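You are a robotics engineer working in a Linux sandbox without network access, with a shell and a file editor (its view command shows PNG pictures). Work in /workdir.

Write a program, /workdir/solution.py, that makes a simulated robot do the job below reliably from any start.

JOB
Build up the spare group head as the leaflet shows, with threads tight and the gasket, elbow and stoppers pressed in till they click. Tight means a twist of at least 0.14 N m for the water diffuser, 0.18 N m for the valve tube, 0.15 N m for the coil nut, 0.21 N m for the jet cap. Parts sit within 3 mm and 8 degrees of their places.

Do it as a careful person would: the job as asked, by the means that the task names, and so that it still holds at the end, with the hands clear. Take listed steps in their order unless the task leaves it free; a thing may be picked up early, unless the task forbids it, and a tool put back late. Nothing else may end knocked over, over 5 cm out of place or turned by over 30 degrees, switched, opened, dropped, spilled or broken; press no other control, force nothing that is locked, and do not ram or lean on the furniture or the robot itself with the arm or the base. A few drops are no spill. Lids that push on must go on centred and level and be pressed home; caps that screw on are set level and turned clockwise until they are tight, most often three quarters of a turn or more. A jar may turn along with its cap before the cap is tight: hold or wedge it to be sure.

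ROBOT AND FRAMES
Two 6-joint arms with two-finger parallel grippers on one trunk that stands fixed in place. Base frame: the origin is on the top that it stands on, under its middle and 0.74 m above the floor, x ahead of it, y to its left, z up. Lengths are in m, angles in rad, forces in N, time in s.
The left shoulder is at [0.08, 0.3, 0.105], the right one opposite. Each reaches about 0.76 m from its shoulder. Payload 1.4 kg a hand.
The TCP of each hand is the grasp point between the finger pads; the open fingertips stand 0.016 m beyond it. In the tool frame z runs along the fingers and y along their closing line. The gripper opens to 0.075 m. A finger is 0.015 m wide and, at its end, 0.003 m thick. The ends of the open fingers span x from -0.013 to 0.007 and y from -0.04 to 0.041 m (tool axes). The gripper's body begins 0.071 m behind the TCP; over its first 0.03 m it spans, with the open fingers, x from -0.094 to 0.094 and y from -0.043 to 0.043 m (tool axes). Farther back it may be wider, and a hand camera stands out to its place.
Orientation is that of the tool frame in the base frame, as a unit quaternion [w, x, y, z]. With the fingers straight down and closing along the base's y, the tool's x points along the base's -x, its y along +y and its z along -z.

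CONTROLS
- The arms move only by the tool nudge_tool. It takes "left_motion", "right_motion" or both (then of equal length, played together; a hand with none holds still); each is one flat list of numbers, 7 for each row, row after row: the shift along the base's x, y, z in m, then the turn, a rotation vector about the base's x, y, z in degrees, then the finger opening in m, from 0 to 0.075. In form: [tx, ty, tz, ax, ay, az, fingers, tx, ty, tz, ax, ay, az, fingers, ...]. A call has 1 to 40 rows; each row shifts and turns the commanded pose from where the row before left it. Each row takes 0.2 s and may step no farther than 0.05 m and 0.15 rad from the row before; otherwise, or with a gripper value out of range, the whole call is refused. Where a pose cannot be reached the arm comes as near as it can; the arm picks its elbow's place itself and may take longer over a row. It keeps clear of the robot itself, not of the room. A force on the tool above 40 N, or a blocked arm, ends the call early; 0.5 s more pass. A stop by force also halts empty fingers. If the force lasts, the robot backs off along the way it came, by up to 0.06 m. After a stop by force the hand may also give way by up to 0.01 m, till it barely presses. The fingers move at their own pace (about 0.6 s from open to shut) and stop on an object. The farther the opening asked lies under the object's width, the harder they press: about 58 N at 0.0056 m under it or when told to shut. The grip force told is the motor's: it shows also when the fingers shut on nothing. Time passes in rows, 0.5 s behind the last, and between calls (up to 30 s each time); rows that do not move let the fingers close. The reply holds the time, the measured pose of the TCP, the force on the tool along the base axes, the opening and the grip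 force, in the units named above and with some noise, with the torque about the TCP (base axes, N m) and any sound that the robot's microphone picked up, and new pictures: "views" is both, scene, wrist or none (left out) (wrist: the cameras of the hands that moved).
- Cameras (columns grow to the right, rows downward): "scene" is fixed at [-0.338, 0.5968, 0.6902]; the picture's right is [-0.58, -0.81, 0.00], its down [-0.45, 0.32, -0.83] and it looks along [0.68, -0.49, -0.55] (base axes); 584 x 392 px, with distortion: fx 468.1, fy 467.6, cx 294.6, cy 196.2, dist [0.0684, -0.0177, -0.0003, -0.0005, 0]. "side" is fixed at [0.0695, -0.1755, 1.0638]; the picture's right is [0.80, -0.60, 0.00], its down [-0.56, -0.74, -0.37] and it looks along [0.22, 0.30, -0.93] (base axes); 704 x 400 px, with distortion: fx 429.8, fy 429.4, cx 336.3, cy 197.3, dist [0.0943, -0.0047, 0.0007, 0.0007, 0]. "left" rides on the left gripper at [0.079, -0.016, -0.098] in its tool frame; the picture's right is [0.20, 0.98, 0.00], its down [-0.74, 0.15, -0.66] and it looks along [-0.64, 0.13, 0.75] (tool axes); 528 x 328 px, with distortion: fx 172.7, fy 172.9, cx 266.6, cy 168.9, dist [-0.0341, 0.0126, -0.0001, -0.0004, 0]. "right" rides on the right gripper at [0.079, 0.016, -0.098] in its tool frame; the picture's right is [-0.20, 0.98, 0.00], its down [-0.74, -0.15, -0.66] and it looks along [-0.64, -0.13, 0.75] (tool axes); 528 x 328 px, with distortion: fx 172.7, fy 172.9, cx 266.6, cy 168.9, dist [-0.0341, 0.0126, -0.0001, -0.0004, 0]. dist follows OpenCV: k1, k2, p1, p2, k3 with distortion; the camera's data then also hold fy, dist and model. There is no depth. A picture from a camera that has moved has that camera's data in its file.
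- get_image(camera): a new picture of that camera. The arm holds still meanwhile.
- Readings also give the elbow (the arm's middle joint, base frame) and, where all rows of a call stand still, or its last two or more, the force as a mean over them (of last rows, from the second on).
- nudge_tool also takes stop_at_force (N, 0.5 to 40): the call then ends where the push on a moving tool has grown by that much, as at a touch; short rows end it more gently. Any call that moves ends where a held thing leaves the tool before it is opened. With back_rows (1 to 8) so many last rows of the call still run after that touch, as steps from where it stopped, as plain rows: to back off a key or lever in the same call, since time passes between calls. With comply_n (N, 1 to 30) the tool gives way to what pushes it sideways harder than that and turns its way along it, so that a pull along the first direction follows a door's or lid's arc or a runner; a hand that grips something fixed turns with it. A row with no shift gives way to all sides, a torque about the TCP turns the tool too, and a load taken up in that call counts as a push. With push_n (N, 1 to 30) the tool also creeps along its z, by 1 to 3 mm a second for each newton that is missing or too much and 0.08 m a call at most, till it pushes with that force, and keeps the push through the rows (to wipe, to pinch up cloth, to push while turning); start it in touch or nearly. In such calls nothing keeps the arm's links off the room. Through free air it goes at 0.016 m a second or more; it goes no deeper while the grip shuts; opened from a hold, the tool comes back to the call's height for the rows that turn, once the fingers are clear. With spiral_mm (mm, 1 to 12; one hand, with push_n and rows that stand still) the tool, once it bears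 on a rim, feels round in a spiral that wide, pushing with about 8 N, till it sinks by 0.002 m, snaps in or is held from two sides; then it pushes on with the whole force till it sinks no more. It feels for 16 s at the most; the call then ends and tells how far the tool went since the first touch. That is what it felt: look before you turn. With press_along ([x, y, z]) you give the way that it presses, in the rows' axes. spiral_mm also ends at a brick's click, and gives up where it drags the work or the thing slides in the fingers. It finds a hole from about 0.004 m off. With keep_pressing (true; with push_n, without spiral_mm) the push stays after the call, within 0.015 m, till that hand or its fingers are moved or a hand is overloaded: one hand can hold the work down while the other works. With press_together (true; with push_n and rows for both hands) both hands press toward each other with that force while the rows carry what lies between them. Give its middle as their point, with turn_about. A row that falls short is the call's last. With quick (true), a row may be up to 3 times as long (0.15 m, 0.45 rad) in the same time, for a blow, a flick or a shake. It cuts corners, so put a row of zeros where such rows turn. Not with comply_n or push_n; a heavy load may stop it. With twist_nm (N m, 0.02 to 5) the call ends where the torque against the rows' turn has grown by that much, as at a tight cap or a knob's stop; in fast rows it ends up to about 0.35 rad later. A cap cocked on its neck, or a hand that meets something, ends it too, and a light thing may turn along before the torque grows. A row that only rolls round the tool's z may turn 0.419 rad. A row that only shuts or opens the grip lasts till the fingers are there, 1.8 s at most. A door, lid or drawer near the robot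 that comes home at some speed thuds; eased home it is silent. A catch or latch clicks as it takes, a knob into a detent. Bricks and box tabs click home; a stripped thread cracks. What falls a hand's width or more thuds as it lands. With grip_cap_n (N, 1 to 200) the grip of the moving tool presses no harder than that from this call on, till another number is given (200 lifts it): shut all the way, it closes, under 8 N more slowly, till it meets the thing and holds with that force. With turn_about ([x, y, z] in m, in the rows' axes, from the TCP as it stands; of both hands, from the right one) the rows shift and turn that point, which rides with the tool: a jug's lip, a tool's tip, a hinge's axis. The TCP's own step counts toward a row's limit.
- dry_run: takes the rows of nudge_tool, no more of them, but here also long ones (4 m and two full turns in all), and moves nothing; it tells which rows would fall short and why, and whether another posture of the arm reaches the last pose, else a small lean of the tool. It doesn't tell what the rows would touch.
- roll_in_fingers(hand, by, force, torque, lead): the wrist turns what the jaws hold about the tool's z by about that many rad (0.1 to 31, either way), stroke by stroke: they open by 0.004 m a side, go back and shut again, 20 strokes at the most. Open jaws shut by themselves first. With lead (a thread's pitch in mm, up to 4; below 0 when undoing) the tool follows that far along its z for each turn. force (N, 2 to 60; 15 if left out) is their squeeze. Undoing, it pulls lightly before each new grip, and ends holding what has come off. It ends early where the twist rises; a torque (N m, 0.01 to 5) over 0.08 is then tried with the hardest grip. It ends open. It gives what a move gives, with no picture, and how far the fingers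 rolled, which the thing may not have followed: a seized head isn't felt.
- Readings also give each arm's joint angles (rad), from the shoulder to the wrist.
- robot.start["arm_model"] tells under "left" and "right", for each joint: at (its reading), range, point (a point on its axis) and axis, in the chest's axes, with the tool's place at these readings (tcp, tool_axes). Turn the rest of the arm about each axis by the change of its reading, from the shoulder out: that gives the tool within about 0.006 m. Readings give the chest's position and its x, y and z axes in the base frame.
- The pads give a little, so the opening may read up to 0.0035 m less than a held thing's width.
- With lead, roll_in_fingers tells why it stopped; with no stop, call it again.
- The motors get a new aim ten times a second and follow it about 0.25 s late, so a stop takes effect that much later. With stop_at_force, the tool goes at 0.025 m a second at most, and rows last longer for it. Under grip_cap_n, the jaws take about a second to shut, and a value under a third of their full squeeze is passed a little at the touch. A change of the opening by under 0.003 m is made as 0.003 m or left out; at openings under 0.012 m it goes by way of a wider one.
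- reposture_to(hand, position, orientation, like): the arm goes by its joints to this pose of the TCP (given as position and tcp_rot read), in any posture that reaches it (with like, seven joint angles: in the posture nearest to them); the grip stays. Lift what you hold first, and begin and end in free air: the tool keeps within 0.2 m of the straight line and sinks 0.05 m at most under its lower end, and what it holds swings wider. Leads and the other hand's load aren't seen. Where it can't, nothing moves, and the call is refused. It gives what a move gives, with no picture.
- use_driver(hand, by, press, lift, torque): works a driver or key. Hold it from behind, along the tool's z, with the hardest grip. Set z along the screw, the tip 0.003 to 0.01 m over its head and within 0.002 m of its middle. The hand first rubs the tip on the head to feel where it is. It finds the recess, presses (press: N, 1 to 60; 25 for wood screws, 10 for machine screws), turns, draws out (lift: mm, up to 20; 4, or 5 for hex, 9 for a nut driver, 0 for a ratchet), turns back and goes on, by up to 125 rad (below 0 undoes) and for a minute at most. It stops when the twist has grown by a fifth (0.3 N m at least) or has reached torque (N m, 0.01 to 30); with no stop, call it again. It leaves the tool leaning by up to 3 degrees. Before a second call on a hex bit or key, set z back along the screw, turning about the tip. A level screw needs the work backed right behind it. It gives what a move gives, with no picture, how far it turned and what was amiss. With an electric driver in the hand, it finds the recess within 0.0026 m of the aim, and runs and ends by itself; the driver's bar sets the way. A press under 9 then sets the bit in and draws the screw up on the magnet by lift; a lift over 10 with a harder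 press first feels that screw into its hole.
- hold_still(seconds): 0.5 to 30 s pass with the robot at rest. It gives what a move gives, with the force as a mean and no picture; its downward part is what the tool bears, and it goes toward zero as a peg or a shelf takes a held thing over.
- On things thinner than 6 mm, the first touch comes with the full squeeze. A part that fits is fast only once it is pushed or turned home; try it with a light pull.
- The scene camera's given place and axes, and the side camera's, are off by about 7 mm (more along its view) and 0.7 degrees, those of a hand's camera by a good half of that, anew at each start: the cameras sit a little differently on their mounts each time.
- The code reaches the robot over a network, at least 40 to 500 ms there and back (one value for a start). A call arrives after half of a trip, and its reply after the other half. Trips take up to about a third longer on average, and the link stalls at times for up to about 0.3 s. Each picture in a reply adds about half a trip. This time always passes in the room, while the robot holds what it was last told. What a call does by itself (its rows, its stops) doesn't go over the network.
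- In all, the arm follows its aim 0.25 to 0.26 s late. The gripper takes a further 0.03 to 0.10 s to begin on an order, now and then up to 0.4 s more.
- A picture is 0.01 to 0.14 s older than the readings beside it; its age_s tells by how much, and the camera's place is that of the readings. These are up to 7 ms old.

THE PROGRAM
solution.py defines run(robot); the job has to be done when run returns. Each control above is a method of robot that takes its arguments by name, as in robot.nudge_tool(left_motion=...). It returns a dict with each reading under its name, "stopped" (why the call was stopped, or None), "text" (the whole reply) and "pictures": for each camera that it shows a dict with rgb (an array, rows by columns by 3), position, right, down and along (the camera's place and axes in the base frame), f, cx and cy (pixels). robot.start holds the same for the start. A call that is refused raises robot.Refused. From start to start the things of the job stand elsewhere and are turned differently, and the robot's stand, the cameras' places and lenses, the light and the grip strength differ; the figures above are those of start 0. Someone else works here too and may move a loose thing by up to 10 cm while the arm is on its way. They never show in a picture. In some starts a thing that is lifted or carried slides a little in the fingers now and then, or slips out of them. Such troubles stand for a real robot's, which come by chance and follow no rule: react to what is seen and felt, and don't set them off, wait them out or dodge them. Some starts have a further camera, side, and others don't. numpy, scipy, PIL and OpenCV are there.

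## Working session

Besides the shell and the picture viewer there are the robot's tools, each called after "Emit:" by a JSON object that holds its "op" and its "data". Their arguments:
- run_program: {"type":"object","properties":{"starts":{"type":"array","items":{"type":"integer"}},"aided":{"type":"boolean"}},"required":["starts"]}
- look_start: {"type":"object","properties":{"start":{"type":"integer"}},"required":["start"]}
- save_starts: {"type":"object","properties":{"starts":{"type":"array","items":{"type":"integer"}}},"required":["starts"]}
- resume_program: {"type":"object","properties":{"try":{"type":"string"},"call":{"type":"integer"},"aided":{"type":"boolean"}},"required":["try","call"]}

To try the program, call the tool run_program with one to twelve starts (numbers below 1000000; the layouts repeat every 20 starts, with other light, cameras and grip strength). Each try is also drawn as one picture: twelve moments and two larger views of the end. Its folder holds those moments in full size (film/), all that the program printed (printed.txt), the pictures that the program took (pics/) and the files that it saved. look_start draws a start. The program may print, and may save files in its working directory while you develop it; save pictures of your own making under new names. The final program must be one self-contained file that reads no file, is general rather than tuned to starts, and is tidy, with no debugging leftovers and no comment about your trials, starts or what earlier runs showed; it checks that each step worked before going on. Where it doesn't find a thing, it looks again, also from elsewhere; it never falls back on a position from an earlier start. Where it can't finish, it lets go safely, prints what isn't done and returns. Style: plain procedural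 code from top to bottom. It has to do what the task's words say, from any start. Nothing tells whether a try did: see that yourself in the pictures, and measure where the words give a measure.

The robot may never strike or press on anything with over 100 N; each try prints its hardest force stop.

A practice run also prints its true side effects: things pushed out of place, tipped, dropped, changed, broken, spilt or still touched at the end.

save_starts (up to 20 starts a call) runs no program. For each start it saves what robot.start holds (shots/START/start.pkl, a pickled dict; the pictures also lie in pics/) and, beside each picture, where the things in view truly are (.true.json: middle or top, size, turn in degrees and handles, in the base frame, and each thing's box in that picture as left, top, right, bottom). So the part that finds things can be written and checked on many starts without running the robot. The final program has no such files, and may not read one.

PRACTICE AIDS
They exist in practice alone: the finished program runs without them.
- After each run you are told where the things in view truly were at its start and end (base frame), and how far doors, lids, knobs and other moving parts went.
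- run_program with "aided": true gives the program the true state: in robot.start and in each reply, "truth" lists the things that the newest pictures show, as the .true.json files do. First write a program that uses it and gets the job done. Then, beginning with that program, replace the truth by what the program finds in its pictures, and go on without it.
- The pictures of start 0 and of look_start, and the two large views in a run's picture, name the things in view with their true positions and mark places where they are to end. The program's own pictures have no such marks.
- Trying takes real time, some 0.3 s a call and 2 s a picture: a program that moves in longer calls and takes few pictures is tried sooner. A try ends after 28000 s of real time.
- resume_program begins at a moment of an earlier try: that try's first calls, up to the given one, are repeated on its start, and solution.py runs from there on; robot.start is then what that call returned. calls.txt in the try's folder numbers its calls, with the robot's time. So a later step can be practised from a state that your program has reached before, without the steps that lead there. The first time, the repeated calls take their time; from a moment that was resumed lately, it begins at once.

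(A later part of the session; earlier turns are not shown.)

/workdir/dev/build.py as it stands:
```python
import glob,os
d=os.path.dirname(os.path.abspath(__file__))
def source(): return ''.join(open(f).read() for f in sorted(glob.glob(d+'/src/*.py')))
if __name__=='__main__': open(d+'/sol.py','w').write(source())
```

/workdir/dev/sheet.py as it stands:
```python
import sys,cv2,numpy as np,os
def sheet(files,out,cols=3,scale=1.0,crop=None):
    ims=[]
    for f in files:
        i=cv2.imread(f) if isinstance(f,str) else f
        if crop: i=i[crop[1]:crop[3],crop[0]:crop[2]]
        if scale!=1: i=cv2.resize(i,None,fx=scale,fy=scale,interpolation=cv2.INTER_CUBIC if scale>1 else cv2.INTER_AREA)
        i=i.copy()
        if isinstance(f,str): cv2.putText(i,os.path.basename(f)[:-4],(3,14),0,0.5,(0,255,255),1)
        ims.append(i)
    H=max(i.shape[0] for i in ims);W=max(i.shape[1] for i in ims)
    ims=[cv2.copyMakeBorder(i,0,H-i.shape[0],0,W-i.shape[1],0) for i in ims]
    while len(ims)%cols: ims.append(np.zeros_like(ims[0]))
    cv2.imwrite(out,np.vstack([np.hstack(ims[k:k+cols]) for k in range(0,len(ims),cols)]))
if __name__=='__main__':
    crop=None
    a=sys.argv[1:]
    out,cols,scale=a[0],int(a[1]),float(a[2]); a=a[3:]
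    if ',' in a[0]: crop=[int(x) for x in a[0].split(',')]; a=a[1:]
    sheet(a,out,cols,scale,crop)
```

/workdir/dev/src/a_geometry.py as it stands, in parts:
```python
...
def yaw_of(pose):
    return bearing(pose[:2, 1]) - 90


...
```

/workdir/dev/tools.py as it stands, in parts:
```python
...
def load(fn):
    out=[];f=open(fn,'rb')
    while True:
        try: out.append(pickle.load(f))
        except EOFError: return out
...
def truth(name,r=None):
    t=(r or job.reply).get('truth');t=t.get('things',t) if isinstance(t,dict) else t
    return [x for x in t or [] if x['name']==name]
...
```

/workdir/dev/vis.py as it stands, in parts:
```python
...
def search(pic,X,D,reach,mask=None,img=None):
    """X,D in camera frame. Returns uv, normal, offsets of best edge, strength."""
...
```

```bash
cd /workdir; for k in 0 3 4 7 8 9; do echo == $k; grep -E "^(TROUBLE|FAILED|  tight after|  tighten|END)|left the tool|leant|heard: [^s]|^DONE (sol|drain)" runs/038_start$k/notes.txt | cut -c1-190; done
```

```text
== 0
  tighten [0.   0.11 0.15 0.17 0.19 0.23 0.2  0.22 0.24 0.22 0.15 0.06] <-71.8 -0.2 z44-56 y40 t0> 
  tighten [0.   0.15 0.23 0.36 0.51 0.56] <-71.8 -0.2 z44-56 y40 t0> 
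  tight after 1109
  tighten [0.   0.15 0.24 0.24 0.33 0.45 0.46 0.65 0.67] <64.6 0.2 z50-76 y-48 t0> 
  tight after 1070
TROUBLE 354 the valve plunger is not where it was <-145.5 -427.5 z0-28 y-153 t0>
  tighten [0.   0.09 0.07 0.05 0.17 0.17 0.26 0.25 0.31 0.33 0.4  0.41 0.49 0.51] <8.2 -0.3 z51-120 y23 t0> 
  tight after 1104
DONE solenoid coil <8.1 -4.4 z61-97 y4 t0>
  tighten [0.   0.11 0.11 0.15 0.17 0.21 0.28 0.29 0.29 0.3  0.35 0.34] <8.2 -0.3 z98-108 y69 t0> <8.1 -4.4 z61-97 y-5 t0><8.2 -0.3 z51-120 y15 t0>
  tight after 2185
DONE drain elbow <8.2 7.0 z110-131 y-2 t0>
END 698 1115.8 []
== 3
  tighten [0.   0.15 0.2  0.15 0.2  0.18 0.19 0.18 0.21 0.34 0.53 0.65] <-72.4 0.9 z44-56 y72 t0> 
  tight after 1087
  tighten [0.   0.09 0.35 0.32 0.39 0.46 0.64 0.72] <63.9 -0.3 z50-76 y-8 t0> 
  tight after 1077
TROUBLE 356 the valve plunger is not where it was <58.6 -438.0 z0-28 y-59 t0>
  tighten [0.   0.08 0.17 0.26 0.32 0.31 0.29 0.22 0.17 0.19 0.28 0.34 0.35 0.38 0.44] <8.2 0.4 z51-120 y47 t0> 
  tight after 1102
DONE solenoid coil <7.8 -4.9 z61-97 y3 t0>
  tighten [0.   0.09 0.2  0.16 0.21 0.18 0.23 0.25 0.35 0.35] <8.2 0.4 z98-108 y121 t0> <7.8 -4.9 z61-97 y-7 t0><8.2 0.4 z51-120 y38 t0>
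  tight after 2197
DONE drain elbow <7.4 6.5 z110-131 y8 t0>
TROUBLE 680 the fingers missed the red stopper <109.6 31.4 z37-57 y108 t0>
TROUBLE 712 the red stopper does not go on <109.6 31.4 z37-57 y108 t0>
TROUBLE 729 the red stopper does not go on <109.6 31.4 z37-57 y108 t0>
TROUBLE 752 the fingers missed the red stopper <109.6 31.4 z37-57 y108 t0>
TROUBLE 762 the fingers missed the red stopper <109.6 31.4 z37-57 y108 t0>
TROUBLE 774 the fingers missed the red stopper <109.6 31.4 z37-57 y108 t0>
TROUBLE 787 the fingers missed the red stopper <109.6 31.4 z37-57 y108 t0>
TROUBLE 800 the fingers missed the red stopper <109.6 31.4 z37-57 y108 t0>
FAILED arms.py", line 103, in where
END 806 1345.4 ['red stopper']
== 4
  tighten [0.   0.13 0.09 0.19 0.24 0.22 0.29 0.22 0.32 0.37 0.32 0.24 0.17 0.11 0.19] <-71.8 -0.2 z44-56 y-162 t0> 
  tight after 1095
TROUBLE 234 the copper ring has tipped in the fingers <64.8 1.2 z46-61 y-82 t18>
TROUBLE 363 the jet cap did not come tight <64.6 0.2 z50-76 y-72 t0>
  tighten [0.   0.08 0.21 0.24 0.27 0.31 0.38 0.43 0.52 0.55] <64.6 0.2 z50-76 y155 t0> 
  tight after 1905
  tighten [0.   0.11 0.29 0.34 0.37 0.33 0.28 0.25 0.18 0.16 0.05] <8.2 -0.3 z51-120 y-151 t0> 
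  tight after 1098
DONE solenoid coil <8.8 -5.6 z61-97 y3 t0>
  tighten [0.   0.06 0.12 0.18 0.17 0.23 0.19 0.2  0.26 0.26 0.29 0.37 0.36] <8.2 -0.3 z98-108 y-103 t0> <7.8 -5.4 z61-97 y-10 t0><8.2 -0.3 z51-120 y-163 t0>
  tight after 2182
DONE drain elbow <8.2 7.0 z110-131 y0 t0>
END 776 1440.6 []
== 7
  tighten [0.   0.4  0.46 0.65] <-71.7 -0.0 z44-56 y-25 t0> 
  tight after 1121
TROUBLE 224 the jet cap is not where it was <266.8 154.5 z6-32 y28 t0>
  tighten [0.   0.07 0.09 0.11 0.13 0.01 0.02] <64.1 0.0 z50-76 y70 t0> 
  tighten [0.   0.1  0.15 0.27 0.37 0.39 0.47 0.62 0.58] <64.1 0.0 z50-76 y60 t0> 
  tight after 1213
  tighten [0.   0.14 0.3  0.31 0.37 0.44 0.47 0.57] <7.6 -0.0 z51-120 y-29 t0> 
  tight after 1126
DONE solenoid coil <7.7 -5.4 z61-97 y4 t0>
  tighten [0.   0.02 0.14 0.13 0.15 0.18 0.19 0.21 0.21 0.33 0.26 0.33 0.35] <7.6 -0.0 z98-108 y39 t0> <6.8 -5.8 z61-97 y-6 t0><7.6 -0.0 z51-120 y-38 t0>
  tight after 2199
DONE drain elbow <8.0 6.7 z110-131 y0 t0>
END 659 1066.4 []
== 8
  tighten [0.   0.14 0.15 0.2  0.22 0.2  0.2  0.2  0.19 0.27 0.4  0.52 0.63] <-71.7 0.0 z44-56 y-40 t0> 
  tight after 1089
  tighten [0.   0.15 0.25 0.32 0.45 0.49 0.49] <64.1 -0.0 z50-76 y23 t0> 
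  tight after 1133
TROUBLE 372 the valve plunger is not where it was <-380.4 107.1 z0-28 y37 t0>
  #414 nudge_tool: stopped in row 6 (left hand): the held thing left the tool; the commanded pose is now the measured one
TROUBLE 414 stopped in row 6 (left hand): the held thing left the tool; the commanded pose is now the measured one <-191.4 50.8 z6-76 y-24 t1>
  tighten [0.   0.09 0.25 0.27 0.33 0.32 0.27 0.24 0.1  0.2  0.29 0.35 0.39 0.63 0.47] <8.5 -0.4 z51-120 y-54 t0> 
  tight after 1103
DONE solenoid coil <9.7 -5.2 z61-97 y3 t0>
  tighten [0.   0.05 0.12 0.16 0.14 0.18 0.21 0.24 0.24 0.32 0.32 0.3  0.33 0.42] <8.5 -0.4 z98-108 y-4 t0> <8.4 -5.7 z61-97 y-8 t0><8.5 -0.4 z51-120 y-63 t0>
  tight after 2181
DONE drain elbow <8.1 6.3 z110-131 y0 t0>
END 748 1424.2 []
== 9
  tighten [0.   0.16 0.15 0.11 0.15 0.17 0.17 0.17 0.21 0.25 0.23 0.33 0.43 0.63] <-72.1 0.4 z44-56 y-172 t0> 
  tight after 1097
TROUBLE 207 the fingers missed the copper ring <-30.6 -265.5 z18-20 y-114 t0>
  tighten [0.   0.11 0.23 0.34 0.32 0.44 0.53 0.64] <63.2 -0.8 z50-76 y-26 t0> 
  tight after 1090
TROUBLE 335 the valve plunger is not where it was <217.2 377.3 z0-28 y106 t0>
  tighten [ 0.   -0.06  0.08  0.06  0.11  0.13  0.13] <7.6 -0.1 z53-122 y-59 t0> 
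  tighten [0.   0.12 0.28 0.32 0.39 0.44 0.49 0.53] <7.6 -0.1 z51-120 y-153 t0> 
  tight after 1103
DONE solenoid coil <7.4 -5.5 z61-97 y2 t0>
TROUBLE 503 the coil washer has tipped in the fingers <7.6 -0.1 z100-102 y-83 t2>
  #527 nudge_tool: stopped in row 3 (left hand): the held thing left the tool; the commanded pose is now the measured one
TROUBLE 527 stopped in row 3 (left hand): the held thing left the tool; the commanded pose is now the measured one <17.3 102.8 z0-2 y-65 t0>
TROUBLE 533 neither arm can bring the coil washer to the head <17.3 102.8 z0-2 y-65 t0>
TROUBLE 536 neither arm can bring the coil washer to the head <17.3 102.8 z0-2 y-65 t0>
TROUBLE 539 neither arm can bring the coil washer to the head <17.3 102.8 z0-2 y-65 t0>
TROUBLE 542 neither arm can bring the coil washer to the head <17.3 102.8 z0-2 y-65 t0>
TROUBLE 545 neither arm can bring the coil washer to the head <17.3 102.8 z0-2 y-65 t0>
TROUBLE 548 neither arm can bring the coil washer to the head <17.3 102.8 z0-2 y-65 t0>
END 555 943.1 ['coil washer', 'coil nut', 'drain elbow', 'red stopper', 'red stopper']
```

```bash
cd /workdir/dev; cat > t35.py <<'E'
from tools import *
import re
run='/workdir/runs/'+sys.argv[1];txt=open(run+'/notes.txt').read()
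g=lambda n:int(re.search(r'STEP %s (\d+)'%n,txt)[1])
last=None
for n,nm,kw,r in load(run+'/log.pkl'):
    if g('solenoid coil')-18<=n<=g('solenoid coil') or g('drain elbow')-19<=n<=g('drain elbow')+1 or n in(g('coil washer'),g('coil nut')):
        h='left' if 'left_motion' in kw else 'right';m=np.reshape(kw[h+'_motion'],(-1,7))
        y=lambda x:' '.join('%d'%t['yaw'] for t in truth(x,r)) or '-'
        q=Rotation.from_quat(np.roll(r[h+'_tcp_rot'],-1)).as_matrix()
        print(n,'%.1f'%r['clock'],h[0],'cmd %.0f'%m[:,5].sum(),'hand %.1f'%yaw_of(q),'Mz',r[h+'_wrist_torque'][2],'F',r[h+'_wrist_force'],'w %.1f'%(1000*r[h+'_width']),'tube',y('valve tube'),'coil',y('solenoid coil'),'washer',y('coil washer'),'nut',y('coil nut'),'seal',y('valve seal'))
E
python t35.py 038_start0; echo; python t35.py 038_start7
```

```text
435 723.7 l cmd 228 hand 67.4 Mz -0.01 F [1.3, -0.4, 0.5] w 37.4 tube 39 coil -90 washer -90 nut -90 seal -162
436 724.5 l cmd 0 hand 67.6 Mz -0.03 F [1.4, -0.6, 0.3] w 37.4 tube 39 coil -90 washer -90 nut -90 seal -162
437 726.3 l cmd 0 hand 67.6 Mz -0.06 F [1.2, -1.0, -0.1] w 25.8 tube 39 coil -90 washer -90 nut -90 seal -162
438 734.8 l cmd -192 hand -106.7 Mz -0.02 F [0.2, 0.4, 0.6] w 25.6 tube -132 coil -90 washer -90 nut -90 seal -163
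439 735.8 l cmd -2 hand -107.2 Mz 0.09 F [0.3, 0.2, 0.0] w 25.6 tube -132 coil -90 washer -90 nut -90 seal -163
440 736.8 l cmd -2 hand -109.0 Mz 0.07 F [0.0, 0.0, 0.7] w 25.4 tube -132 coil -90 washer -90 nut -90 seal -163
441 737.8 l cmd -2 hand -111.2 Mz 0.05 F [0.1, 1.1, 0.0] w 25.3 tube -132 coil -90 washer -90 nut -90 seal -163
442 738.8 l cmd -2 hand -112.6 Mz 0.17 F [-0.1, 0.5, 0.2] w 25.3 tube -132 coil -90 washer -90 nut -90 seal -163
443 739.8 l cmd -2 hand -114.3 Mz 0.17 F [-0.6, 0.0, 0.3] w 25.3 tube -133 coil -90 washer -90 nut -90 seal -163
444 740.7 l cmd -2 hand -116.1 Mz 0.26 F [-1.0, 0.1, 0.6] w 25.2 tube -134 coil -90 washer -90 nut -90 seal -163
445 741.7 l cmd -2 hand -117.7 Mz 0.25 F [-0.5, 1.5, 0.3] w 25.2 tube -135 coil -90 washer -90 nut -90 seal -163
446 742.7 l cmd -2 hand -119.5 Mz 0.31 F [0.1, -1.2, 0.9] w 25.2 tube -136 coil -90 washer -90 nut -90 seal -164
447 743.7 l cmd -2 hand -121.1 Mz 0.33 F [-0.9, -0.3, 0.4] w 25.3 tube -137 coil -90 washer -90 nut -90 seal -164
448 744.7 l cmd -2 hand -123.0 Mz 0.4 F [0.7, 0.0, 0.9] w 25.3 tube -138 coil -90 washer -90 nut -90 seal -164
449 745.7 l cmd -2 hand -124.3 Mz 0.41 F [-1.3, -0.5, -0.8] w 25.3 tube -139 coil -90 washer -90 nut -90 seal -164
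450 746.7 l cmd -2 hand -126.0 Mz 0.49 F [-1.4, -0.5, 1.7] w 25.3 tube -140 coil -90 washer -90 nut -90 seal -164
451 747.7 l cmd -2 hand -127.7 Mz 0.51 F [-2.0, 0.3, -0.2] w 25.3 tube -141 coil -90 washer -90 nut -90 seal -164
452 748.7 l cmd 5 hand -127.3 Mz 0.12 F [0.7, 0.1, 0.7] w 25.3 tube -141 coil -90 washer -90 nut -90 seal -164
453 749.9 l cmd 0 hand -127.2 Mz -0.01 F [-0.7, -0.2, 0.5] w 37.3 tube -141 coil -90 washer -90 nut -90 seal -164
485 793.3 l cmd -0 hand -67.9 Mz -0.02 F [0.0, -1.0, -0.3] w 41.5 tube -141 coil -160 washer -90 nut -90 seal -164
518 839.2 l cmd -0 hand -51.3 Mz 0.01 F [-1.7, 0.6, -1.3] w 29.3 tube -141 coil -160 washer -31 nut -90 seal -164
589 958.7 l cmd -0 hand 67.7 Mz -0.05 F [-0.1, -0.2, 1.1] w 22.1 tube -141 coil -160 washer -31 nut -94 seal -164
590 962.7 l cmd -228 hand -160.0 Mz 0.03 F [0.5, -0.6, 1.6] w 22.0 tube -141 coil -160 washer -31 nut 40 seal -164
591 963.9 l cmd 0 hand -160.2 Mz 0.01 F [0.0, 0.3, 0.6] w 36.0 tube -141 coil -160 washer -31 nut 40 seal -164
592 966.7 l cmd 228 hand 67.6 Mz -0.03 F [1.8, -0.5, -0.2] w 36.0 tube -141 coil -160 washer -31 nut 40 seal -164
593 967.5 l cmd 0 hand 67.7 Mz -0.05 F [0.4, -0.9, 0.7] w 36.0 tube -141 coil -160 washer -31 nut 40 seal -164
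594 969.3 l cmd 0 hand 67.8 Mz 0.01 F [0.6, 0.5, 0.1] w 22.1 tube -141 coil -160 washer -31 nut 42 seal -164
595 976.9 l cmd -160 hand -52.9 Mz -0.04 F [0.8, -0.4, 1.1] w 22.0 tube -142 coil -162 washer -33 nut -78 seal -164
596 977.9 l cmd -2 hand -53.4 Mz 0.11 F [0.2, 0.0, 0.2] w 22.0 tube -143 coil -162 washer -34 nut -78 seal -164
597 978.8 l cmd -2 hand -55.0 Mz 0.11 F [0.3, -0.8, 1.3] w 22.0 tube -143 coil -162 washer -34 nut -79 seal -164
598 979.8 l cmd -2 hand -57.1 Mz 0.15 F [-0.8, 0.0, 0.3] w 22.0 tube -144 coil -163 washer -35 nut -81 seal -164
599 980.8 l cmd -2 hand -58.9 Mz 0.17 F [-0.5, 0.4, -0.2] w 22.0 tube -144 coil -164 washer -36 nut -83 seal -164
600 981.8 l cmd -2 hand -60.6 Mz 0.21 F [-1.1, 0.9, 0.6] w 22.0 tube -145 coil -165 washer -37 nut -85 seal -164
601 982.8 l cmd -2 hand -62.2 Mz 0.28 F [0.3, 0.2, 2.2] w 22.0 tube -146 coil -165 washer -38 nut -87 seal -164
602 983.8 l cmd -2 hand -63.8 Mz 0.29 F [-1.4, -1.9, 0.0] w 22.0 tube -146 coil -166 washer -39 nut -88 seal -164
603 984.8 l cmd -2 hand -66.1 Mz 0.29 F [-1.5, -0.6, -1.1] w 22.1 tube -147 coil -167 washer -40 nut -90 seal -165
604 985.8 l cmd -2 hand -68.1 Mz 0.3 F [-0.2, 0.6, -0.5] w 22.1 tube -148 coil -168 washer -41 nut -92 seal -165
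605 986.8 l cmd -2 hand -69.6 Mz 0.35 F [-0.4, 0.2, 0.3] w 22.1 tube -148 coil -169 washer -41 nut -93 seal -165
606 987.8 l cmd -2 hand -71.3 Mz 0.34 F [0.2, -1.0, 0.1] w 22.1 tube -149 coil -169 washer -42 nut -95 seal -165
607 988.9 l cmd 4 hand -71.2 Mz 0.02 F [-0.5, 3.1, -0.5] w 22.1 tube -149 coil -169 washer -42 nut -95 seal -165
608 990.1 l cmd 0 hand -71.0 Mz 0.01 F [0.1, -0.2, 0.0] w 36.1 tube -149 coil -169 washer -42 nut -95 seal -165
609 993.8 l cmd 74 hand 2.8 Mz 0.01 F [-1.2, 2.9, -1.5] w 28.1 tube -149 coil -169 washer -42 nut -95 seal -165

418 695.4 l cmd 228 hand 61.3 Mz -0.04 F [1.9, -2.0, 0.4] w 36.7 tube -67 coil -94 washer -90 nut -90 seal -143
419 696.1 l cmd 0 hand 61.5 Mz 0.03 F [0.0, -0.5, -0.3] w 36.7 tube -67 coil -94 washer -90 nut -90 seal -143
420 697.9 l cmd 0 hand 61.5 Mz 0.03 F [-0.4, 0.9, 0.4] w 25.9 tube -67 coil -94 washer -90 nut -90 seal -143
421 701.4 l cmd -228 hand -165.8 Mz 0.05 F [-1.1, 2.4, 0.6] w 25.9 tube 65 coil -94 washer -90 nut -90 seal -143
422 702.6 l cmd -0 hand -165.9 Mz 0.03 F [-0.4, -0.3, 0.1] w 36.7 tube 65 coil -94 washer -90 nut -90 seal -143
423 705.3 l cmd 228 hand 61.1 Mz -0.02 F [-0.5, 0.8, -0.9] w 36.7 tube 74 coil -94 washer -90 nut -90 seal -143
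424 706.1 l cmd 0 hand 61.6 Mz -0.02 F [-0.7, 1.5, -0.5] w 36.7 tube 74 coil -94 washer -90 nut -90 seal -143
425 707.8 l cmd 0 hand 61.8 Mz 0.0 F [0.1, -0.6, 0.0] w 25.2 tube 74 coil -94 washer -90 nut -90 seal -143
426 716.4 l cmd -192 hand -129.7 Mz 0.05 F [-0.7, -1.0, 1.8] w 25.2 tube -119 coil -94 washer -90 nut -90 seal -144
427 718.1 l cmd -36 hand -146.0 Mz -0.03 F [-0.3, 0.7, 0.2] w 25.2 tube -136 coil -94 washer -90 nut -90 seal -144
428 719.0 l cmd -2 hand -146.2 Mz 0.14 F [-1.5, 1.2, 0.1] w 25.2 tube -136 coil -94 washer -90 nut -90 seal -144
429 720.0 l cmd -2 hand -147.3 Mz 0.3 F [0.5, -1.9, 1.4] w 25.2 tube -137 coil -94 washer -90 nut -90 seal -144
430 720.9 l cmd -2 hand -148.9 Mz 0.31 F [-0.6, 0.7, 0.3] w 25.2 tube -138 coil -94 washer -90 nut -90 seal -144
431 721.9 l cmd -2 hand -150.2 Mz 0.37 F [-0.7, 0.7, -0.4] w 25.2 tube -140 coil -94 washer -90 nut -90 seal -144
432 722.8 l cmd -2 hand -152.1 Mz 0.44 F [-0.5, -0.4, 0.8] w 25.2 tube -141 coil -94 washer -90 nut -90 seal -144
433 723.8 l cmd -2 hand -153.8 Mz 0.47 F [-0.7, -0.6, -0.3] w 25.2 tube -141 coil -94 washer -90 nut -90 seal -144
434 724.7 l cmd -2 hand -155.2 Mz 0.57 F [-0.4, 1.4, 0.9] w 25.2 tube -142 coil -94 washer -90 nut -90 seal -145
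435 725.7 l cmd 5 hand -154.6 Mz 0.01 F [-1.0, 1.8, 0.5] w 25.2 tube -142 coil -94 washer -90 nut -90 seal -145
436 726.8 l cmd -0 hand -154.7 Mz -0.02 F [0.7, -0.4, 0.5] w 37.2 tube -142 coil -94 washer -90 nut -90 seal -145
466 769.2 l cmd 0 hand -12.8 Mz -0.04 F [-0.5, 0.8, -0.5] w 41.8 tube -142 coil -109 washer -90 nut -90 seal -145
499 811.8 r cmd -0 hand 53.0 Mz -0.05 F [0.1, -0.7, -1.1] w 29.3 tube -142 coil -109 washer -55 nut -90 seal -145
570 932.4 l cmd -0 hand 61.3 Mz 0.01 F [0.4, -1.1, 0.3] w 23.0 tube -142 coil -109 washer -55 nut -49 seal -145
571 936.3 l cmd -228 hand -165.4 Mz 0.05 F [-1.1, 1.8, 2.1] w 22.1 tube -142 coil -109 washer -55 nut 76 seal -145
572 937.9 l cmd -0 hand -165.9 Mz 0.03 F [-0.7, -0.4, 0.6] w 36.0 tube -142 coil -109 washer -55 nut 76 seal -145
573 940.7 l cmd 228 hand 61.6 Mz -0.01 F [1.7, -1.6, 0.3] w 36.0 tube -142 coil -109 washer -55 nut 82 seal -145
574 942.4 l cmd -0 hand 61.5 Mz -0.03 F [1.0, 0.7, -0.4] w 22.1 tube -142 coil -109 washer -55 nut 79 seal -145
575 950.4 l cmd -160 hand -72.3 Mz -0.03 F [0.1, -0.4, -0.1] w 22.1 tube -144 coil -111 washer -57 nut -55 seal -145
576 951.3 l cmd -2 hand -72.7 Mz 0.02 F [-1.3, 0.1, 0.3] w 22.1 tube -144 coil -111 washer -57 nut -56 seal -145
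577 952.3 l cmd -2 hand -74.4 Mz 0.14 F [-1.2, 0.3, -0.2] w 22.1 tube -145 coil -111 washer -58 nut -57 seal -145
578 953.2 l cmd -2 hand -76.2 Mz 0.13 F [-2.7, 0.2, -0.1] w 22.1 tube -145 coil -112 washer -59 nut -59 seal -145
579 954.2 l cmd -2 hand -78.1 Mz 0.15 F [-2.0, 0.6, 0.0] w 22.1 tube -146 coil -113 washer -60 nut -61 seal -145
580 955.1 l cmd -2 hand -80.1 Mz 0.18 F [-2.2, 1.2, 0.1] w 22.1 tube -147 coil -114 washer -61 nut -63 seal -145
581 956.1 l cmd -2 hand -81.7 Mz 0.19 F [0.1, -0.5, 0.3] w 22.1 tube -147 coil -115 washer -61 nut -64 seal -145
582 957.0 l cmd -2 hand -83.7 Mz 0.21 F [-2.6, 0.8, 0.0] w 22.1 tube -148 coil -115 washer -62 nut -66 seal -145
583 958.0 l cmd -2 hand -85.1 Mz 0.21 F [-1.4, 0.8, 0.1] w 22.1 tube -149 coil -116 washer -63 nut -67 seal -145
584 958.9 l cmd -2 hand -87.3 Mz 0.33 F [-0.2, -2.4, 1.1] w 22.3 tube -149 coil -117 washer -64 nut -69 seal -145
585 959.9 l cmd -2 hand -88.9 Mz 0.26 F [-0.5, 1.1, -0.6] w 22.1 tube -150 coil -117 washer -65 nut -71 seal -145
586 960.8 l cmd -2 hand -90.7 Mz 0.33 F [-0.5, -0.5, 0.7] w 22.3 tube -150 coil -118 washer -66 nut -73 seal -145
587 961.8 l cmd -2 hand -92.7 Mz 0.35 F [-1.4, 0.5, -0.1] w 22.3 tube -151 coil -119 washer -67 nut -74 seal -146
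588 962.8 l cmd 4 hand -92.6 Mz -0.02 F [2.0, -2.4, 1.1] w 22.3 tube -151 coil -119 washer -67 nut -75 seal -146
589 963.7 l cmd -0 hand -92.5 Mz 0.02 F [-0.2, -0.6, -0.4] w 36.2 tube -151 coil -119 washer -67 nut -75 seal -146
590 969.7 l cmd 144 hand 51.1 Mz 0.0 F [0.0, -0.2, -0.7] w 36.2 tube -151 coil -119 washer -67 nut -75 seal -146
```

```bash
cd /workdir; ls; ls dev dev/src; wc -l dev/src/*; cat dev/build.py
```

```text
dev
pics
runs
shots
solution.py
start0
dev:
__pycache__
ba.py
ba3.pkl
bigba.py
both.sh
build.py
cal.py
crops.py
devlib.py
ed.py
fing.pkl
fing.py
fing2.py
kin.py
lg.py
m1.py
m2.pkl
m2.py
m3.py
m4.py
m5.pkl
m5.py
n.sh
s.sh
sheet.py
sol_dev.py
src
src_old1
src_old2
src_old3
t1.py
t10.py
t11.py
t12.py
t13.py
t14.py
t15.py
t16.py
t17.py
t18.py
t19.py
t2.py
t20.py
t21.py
t22.py
t23.py
t24.py
t25.py
t26.py
t27.py
t28.py
t29.py
t3.py
t30.py
t31.py
t32.py
t33.py
t34.py
t35.py
t4.py
t5.py
t6.py
t7.py
t8.py
t9.py
tools.py
vis.py

dev/src:
a_geometry.py
b_things.py
c_arms.py
d_pictures.py
e_room.py
f_survey.py
f_tracing.py
g_handling.py
h_job.py
  189 dev/src/a_geometry.py
   82 dev/src/b_things.py
  237 dev/src/c_arms.py
  286 dev/src/d_pictures.py
  154 dev/src/e_room.py
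  173 dev/src/f_survey.py
  244 dev/src/f_tracing.py
  444 dev/src/g_handling.py
  131 dev/src/h_job.py
 1940 total
import glob,os
d=os.path.dirname(os.path.abspath(__file__))
def source(): return ''.join(open(f).read() for f in sorted(glob.glob(d+'/src/*.py')))
if __name__=='__main__': open(d+'/sol.py','w').write(source())
```

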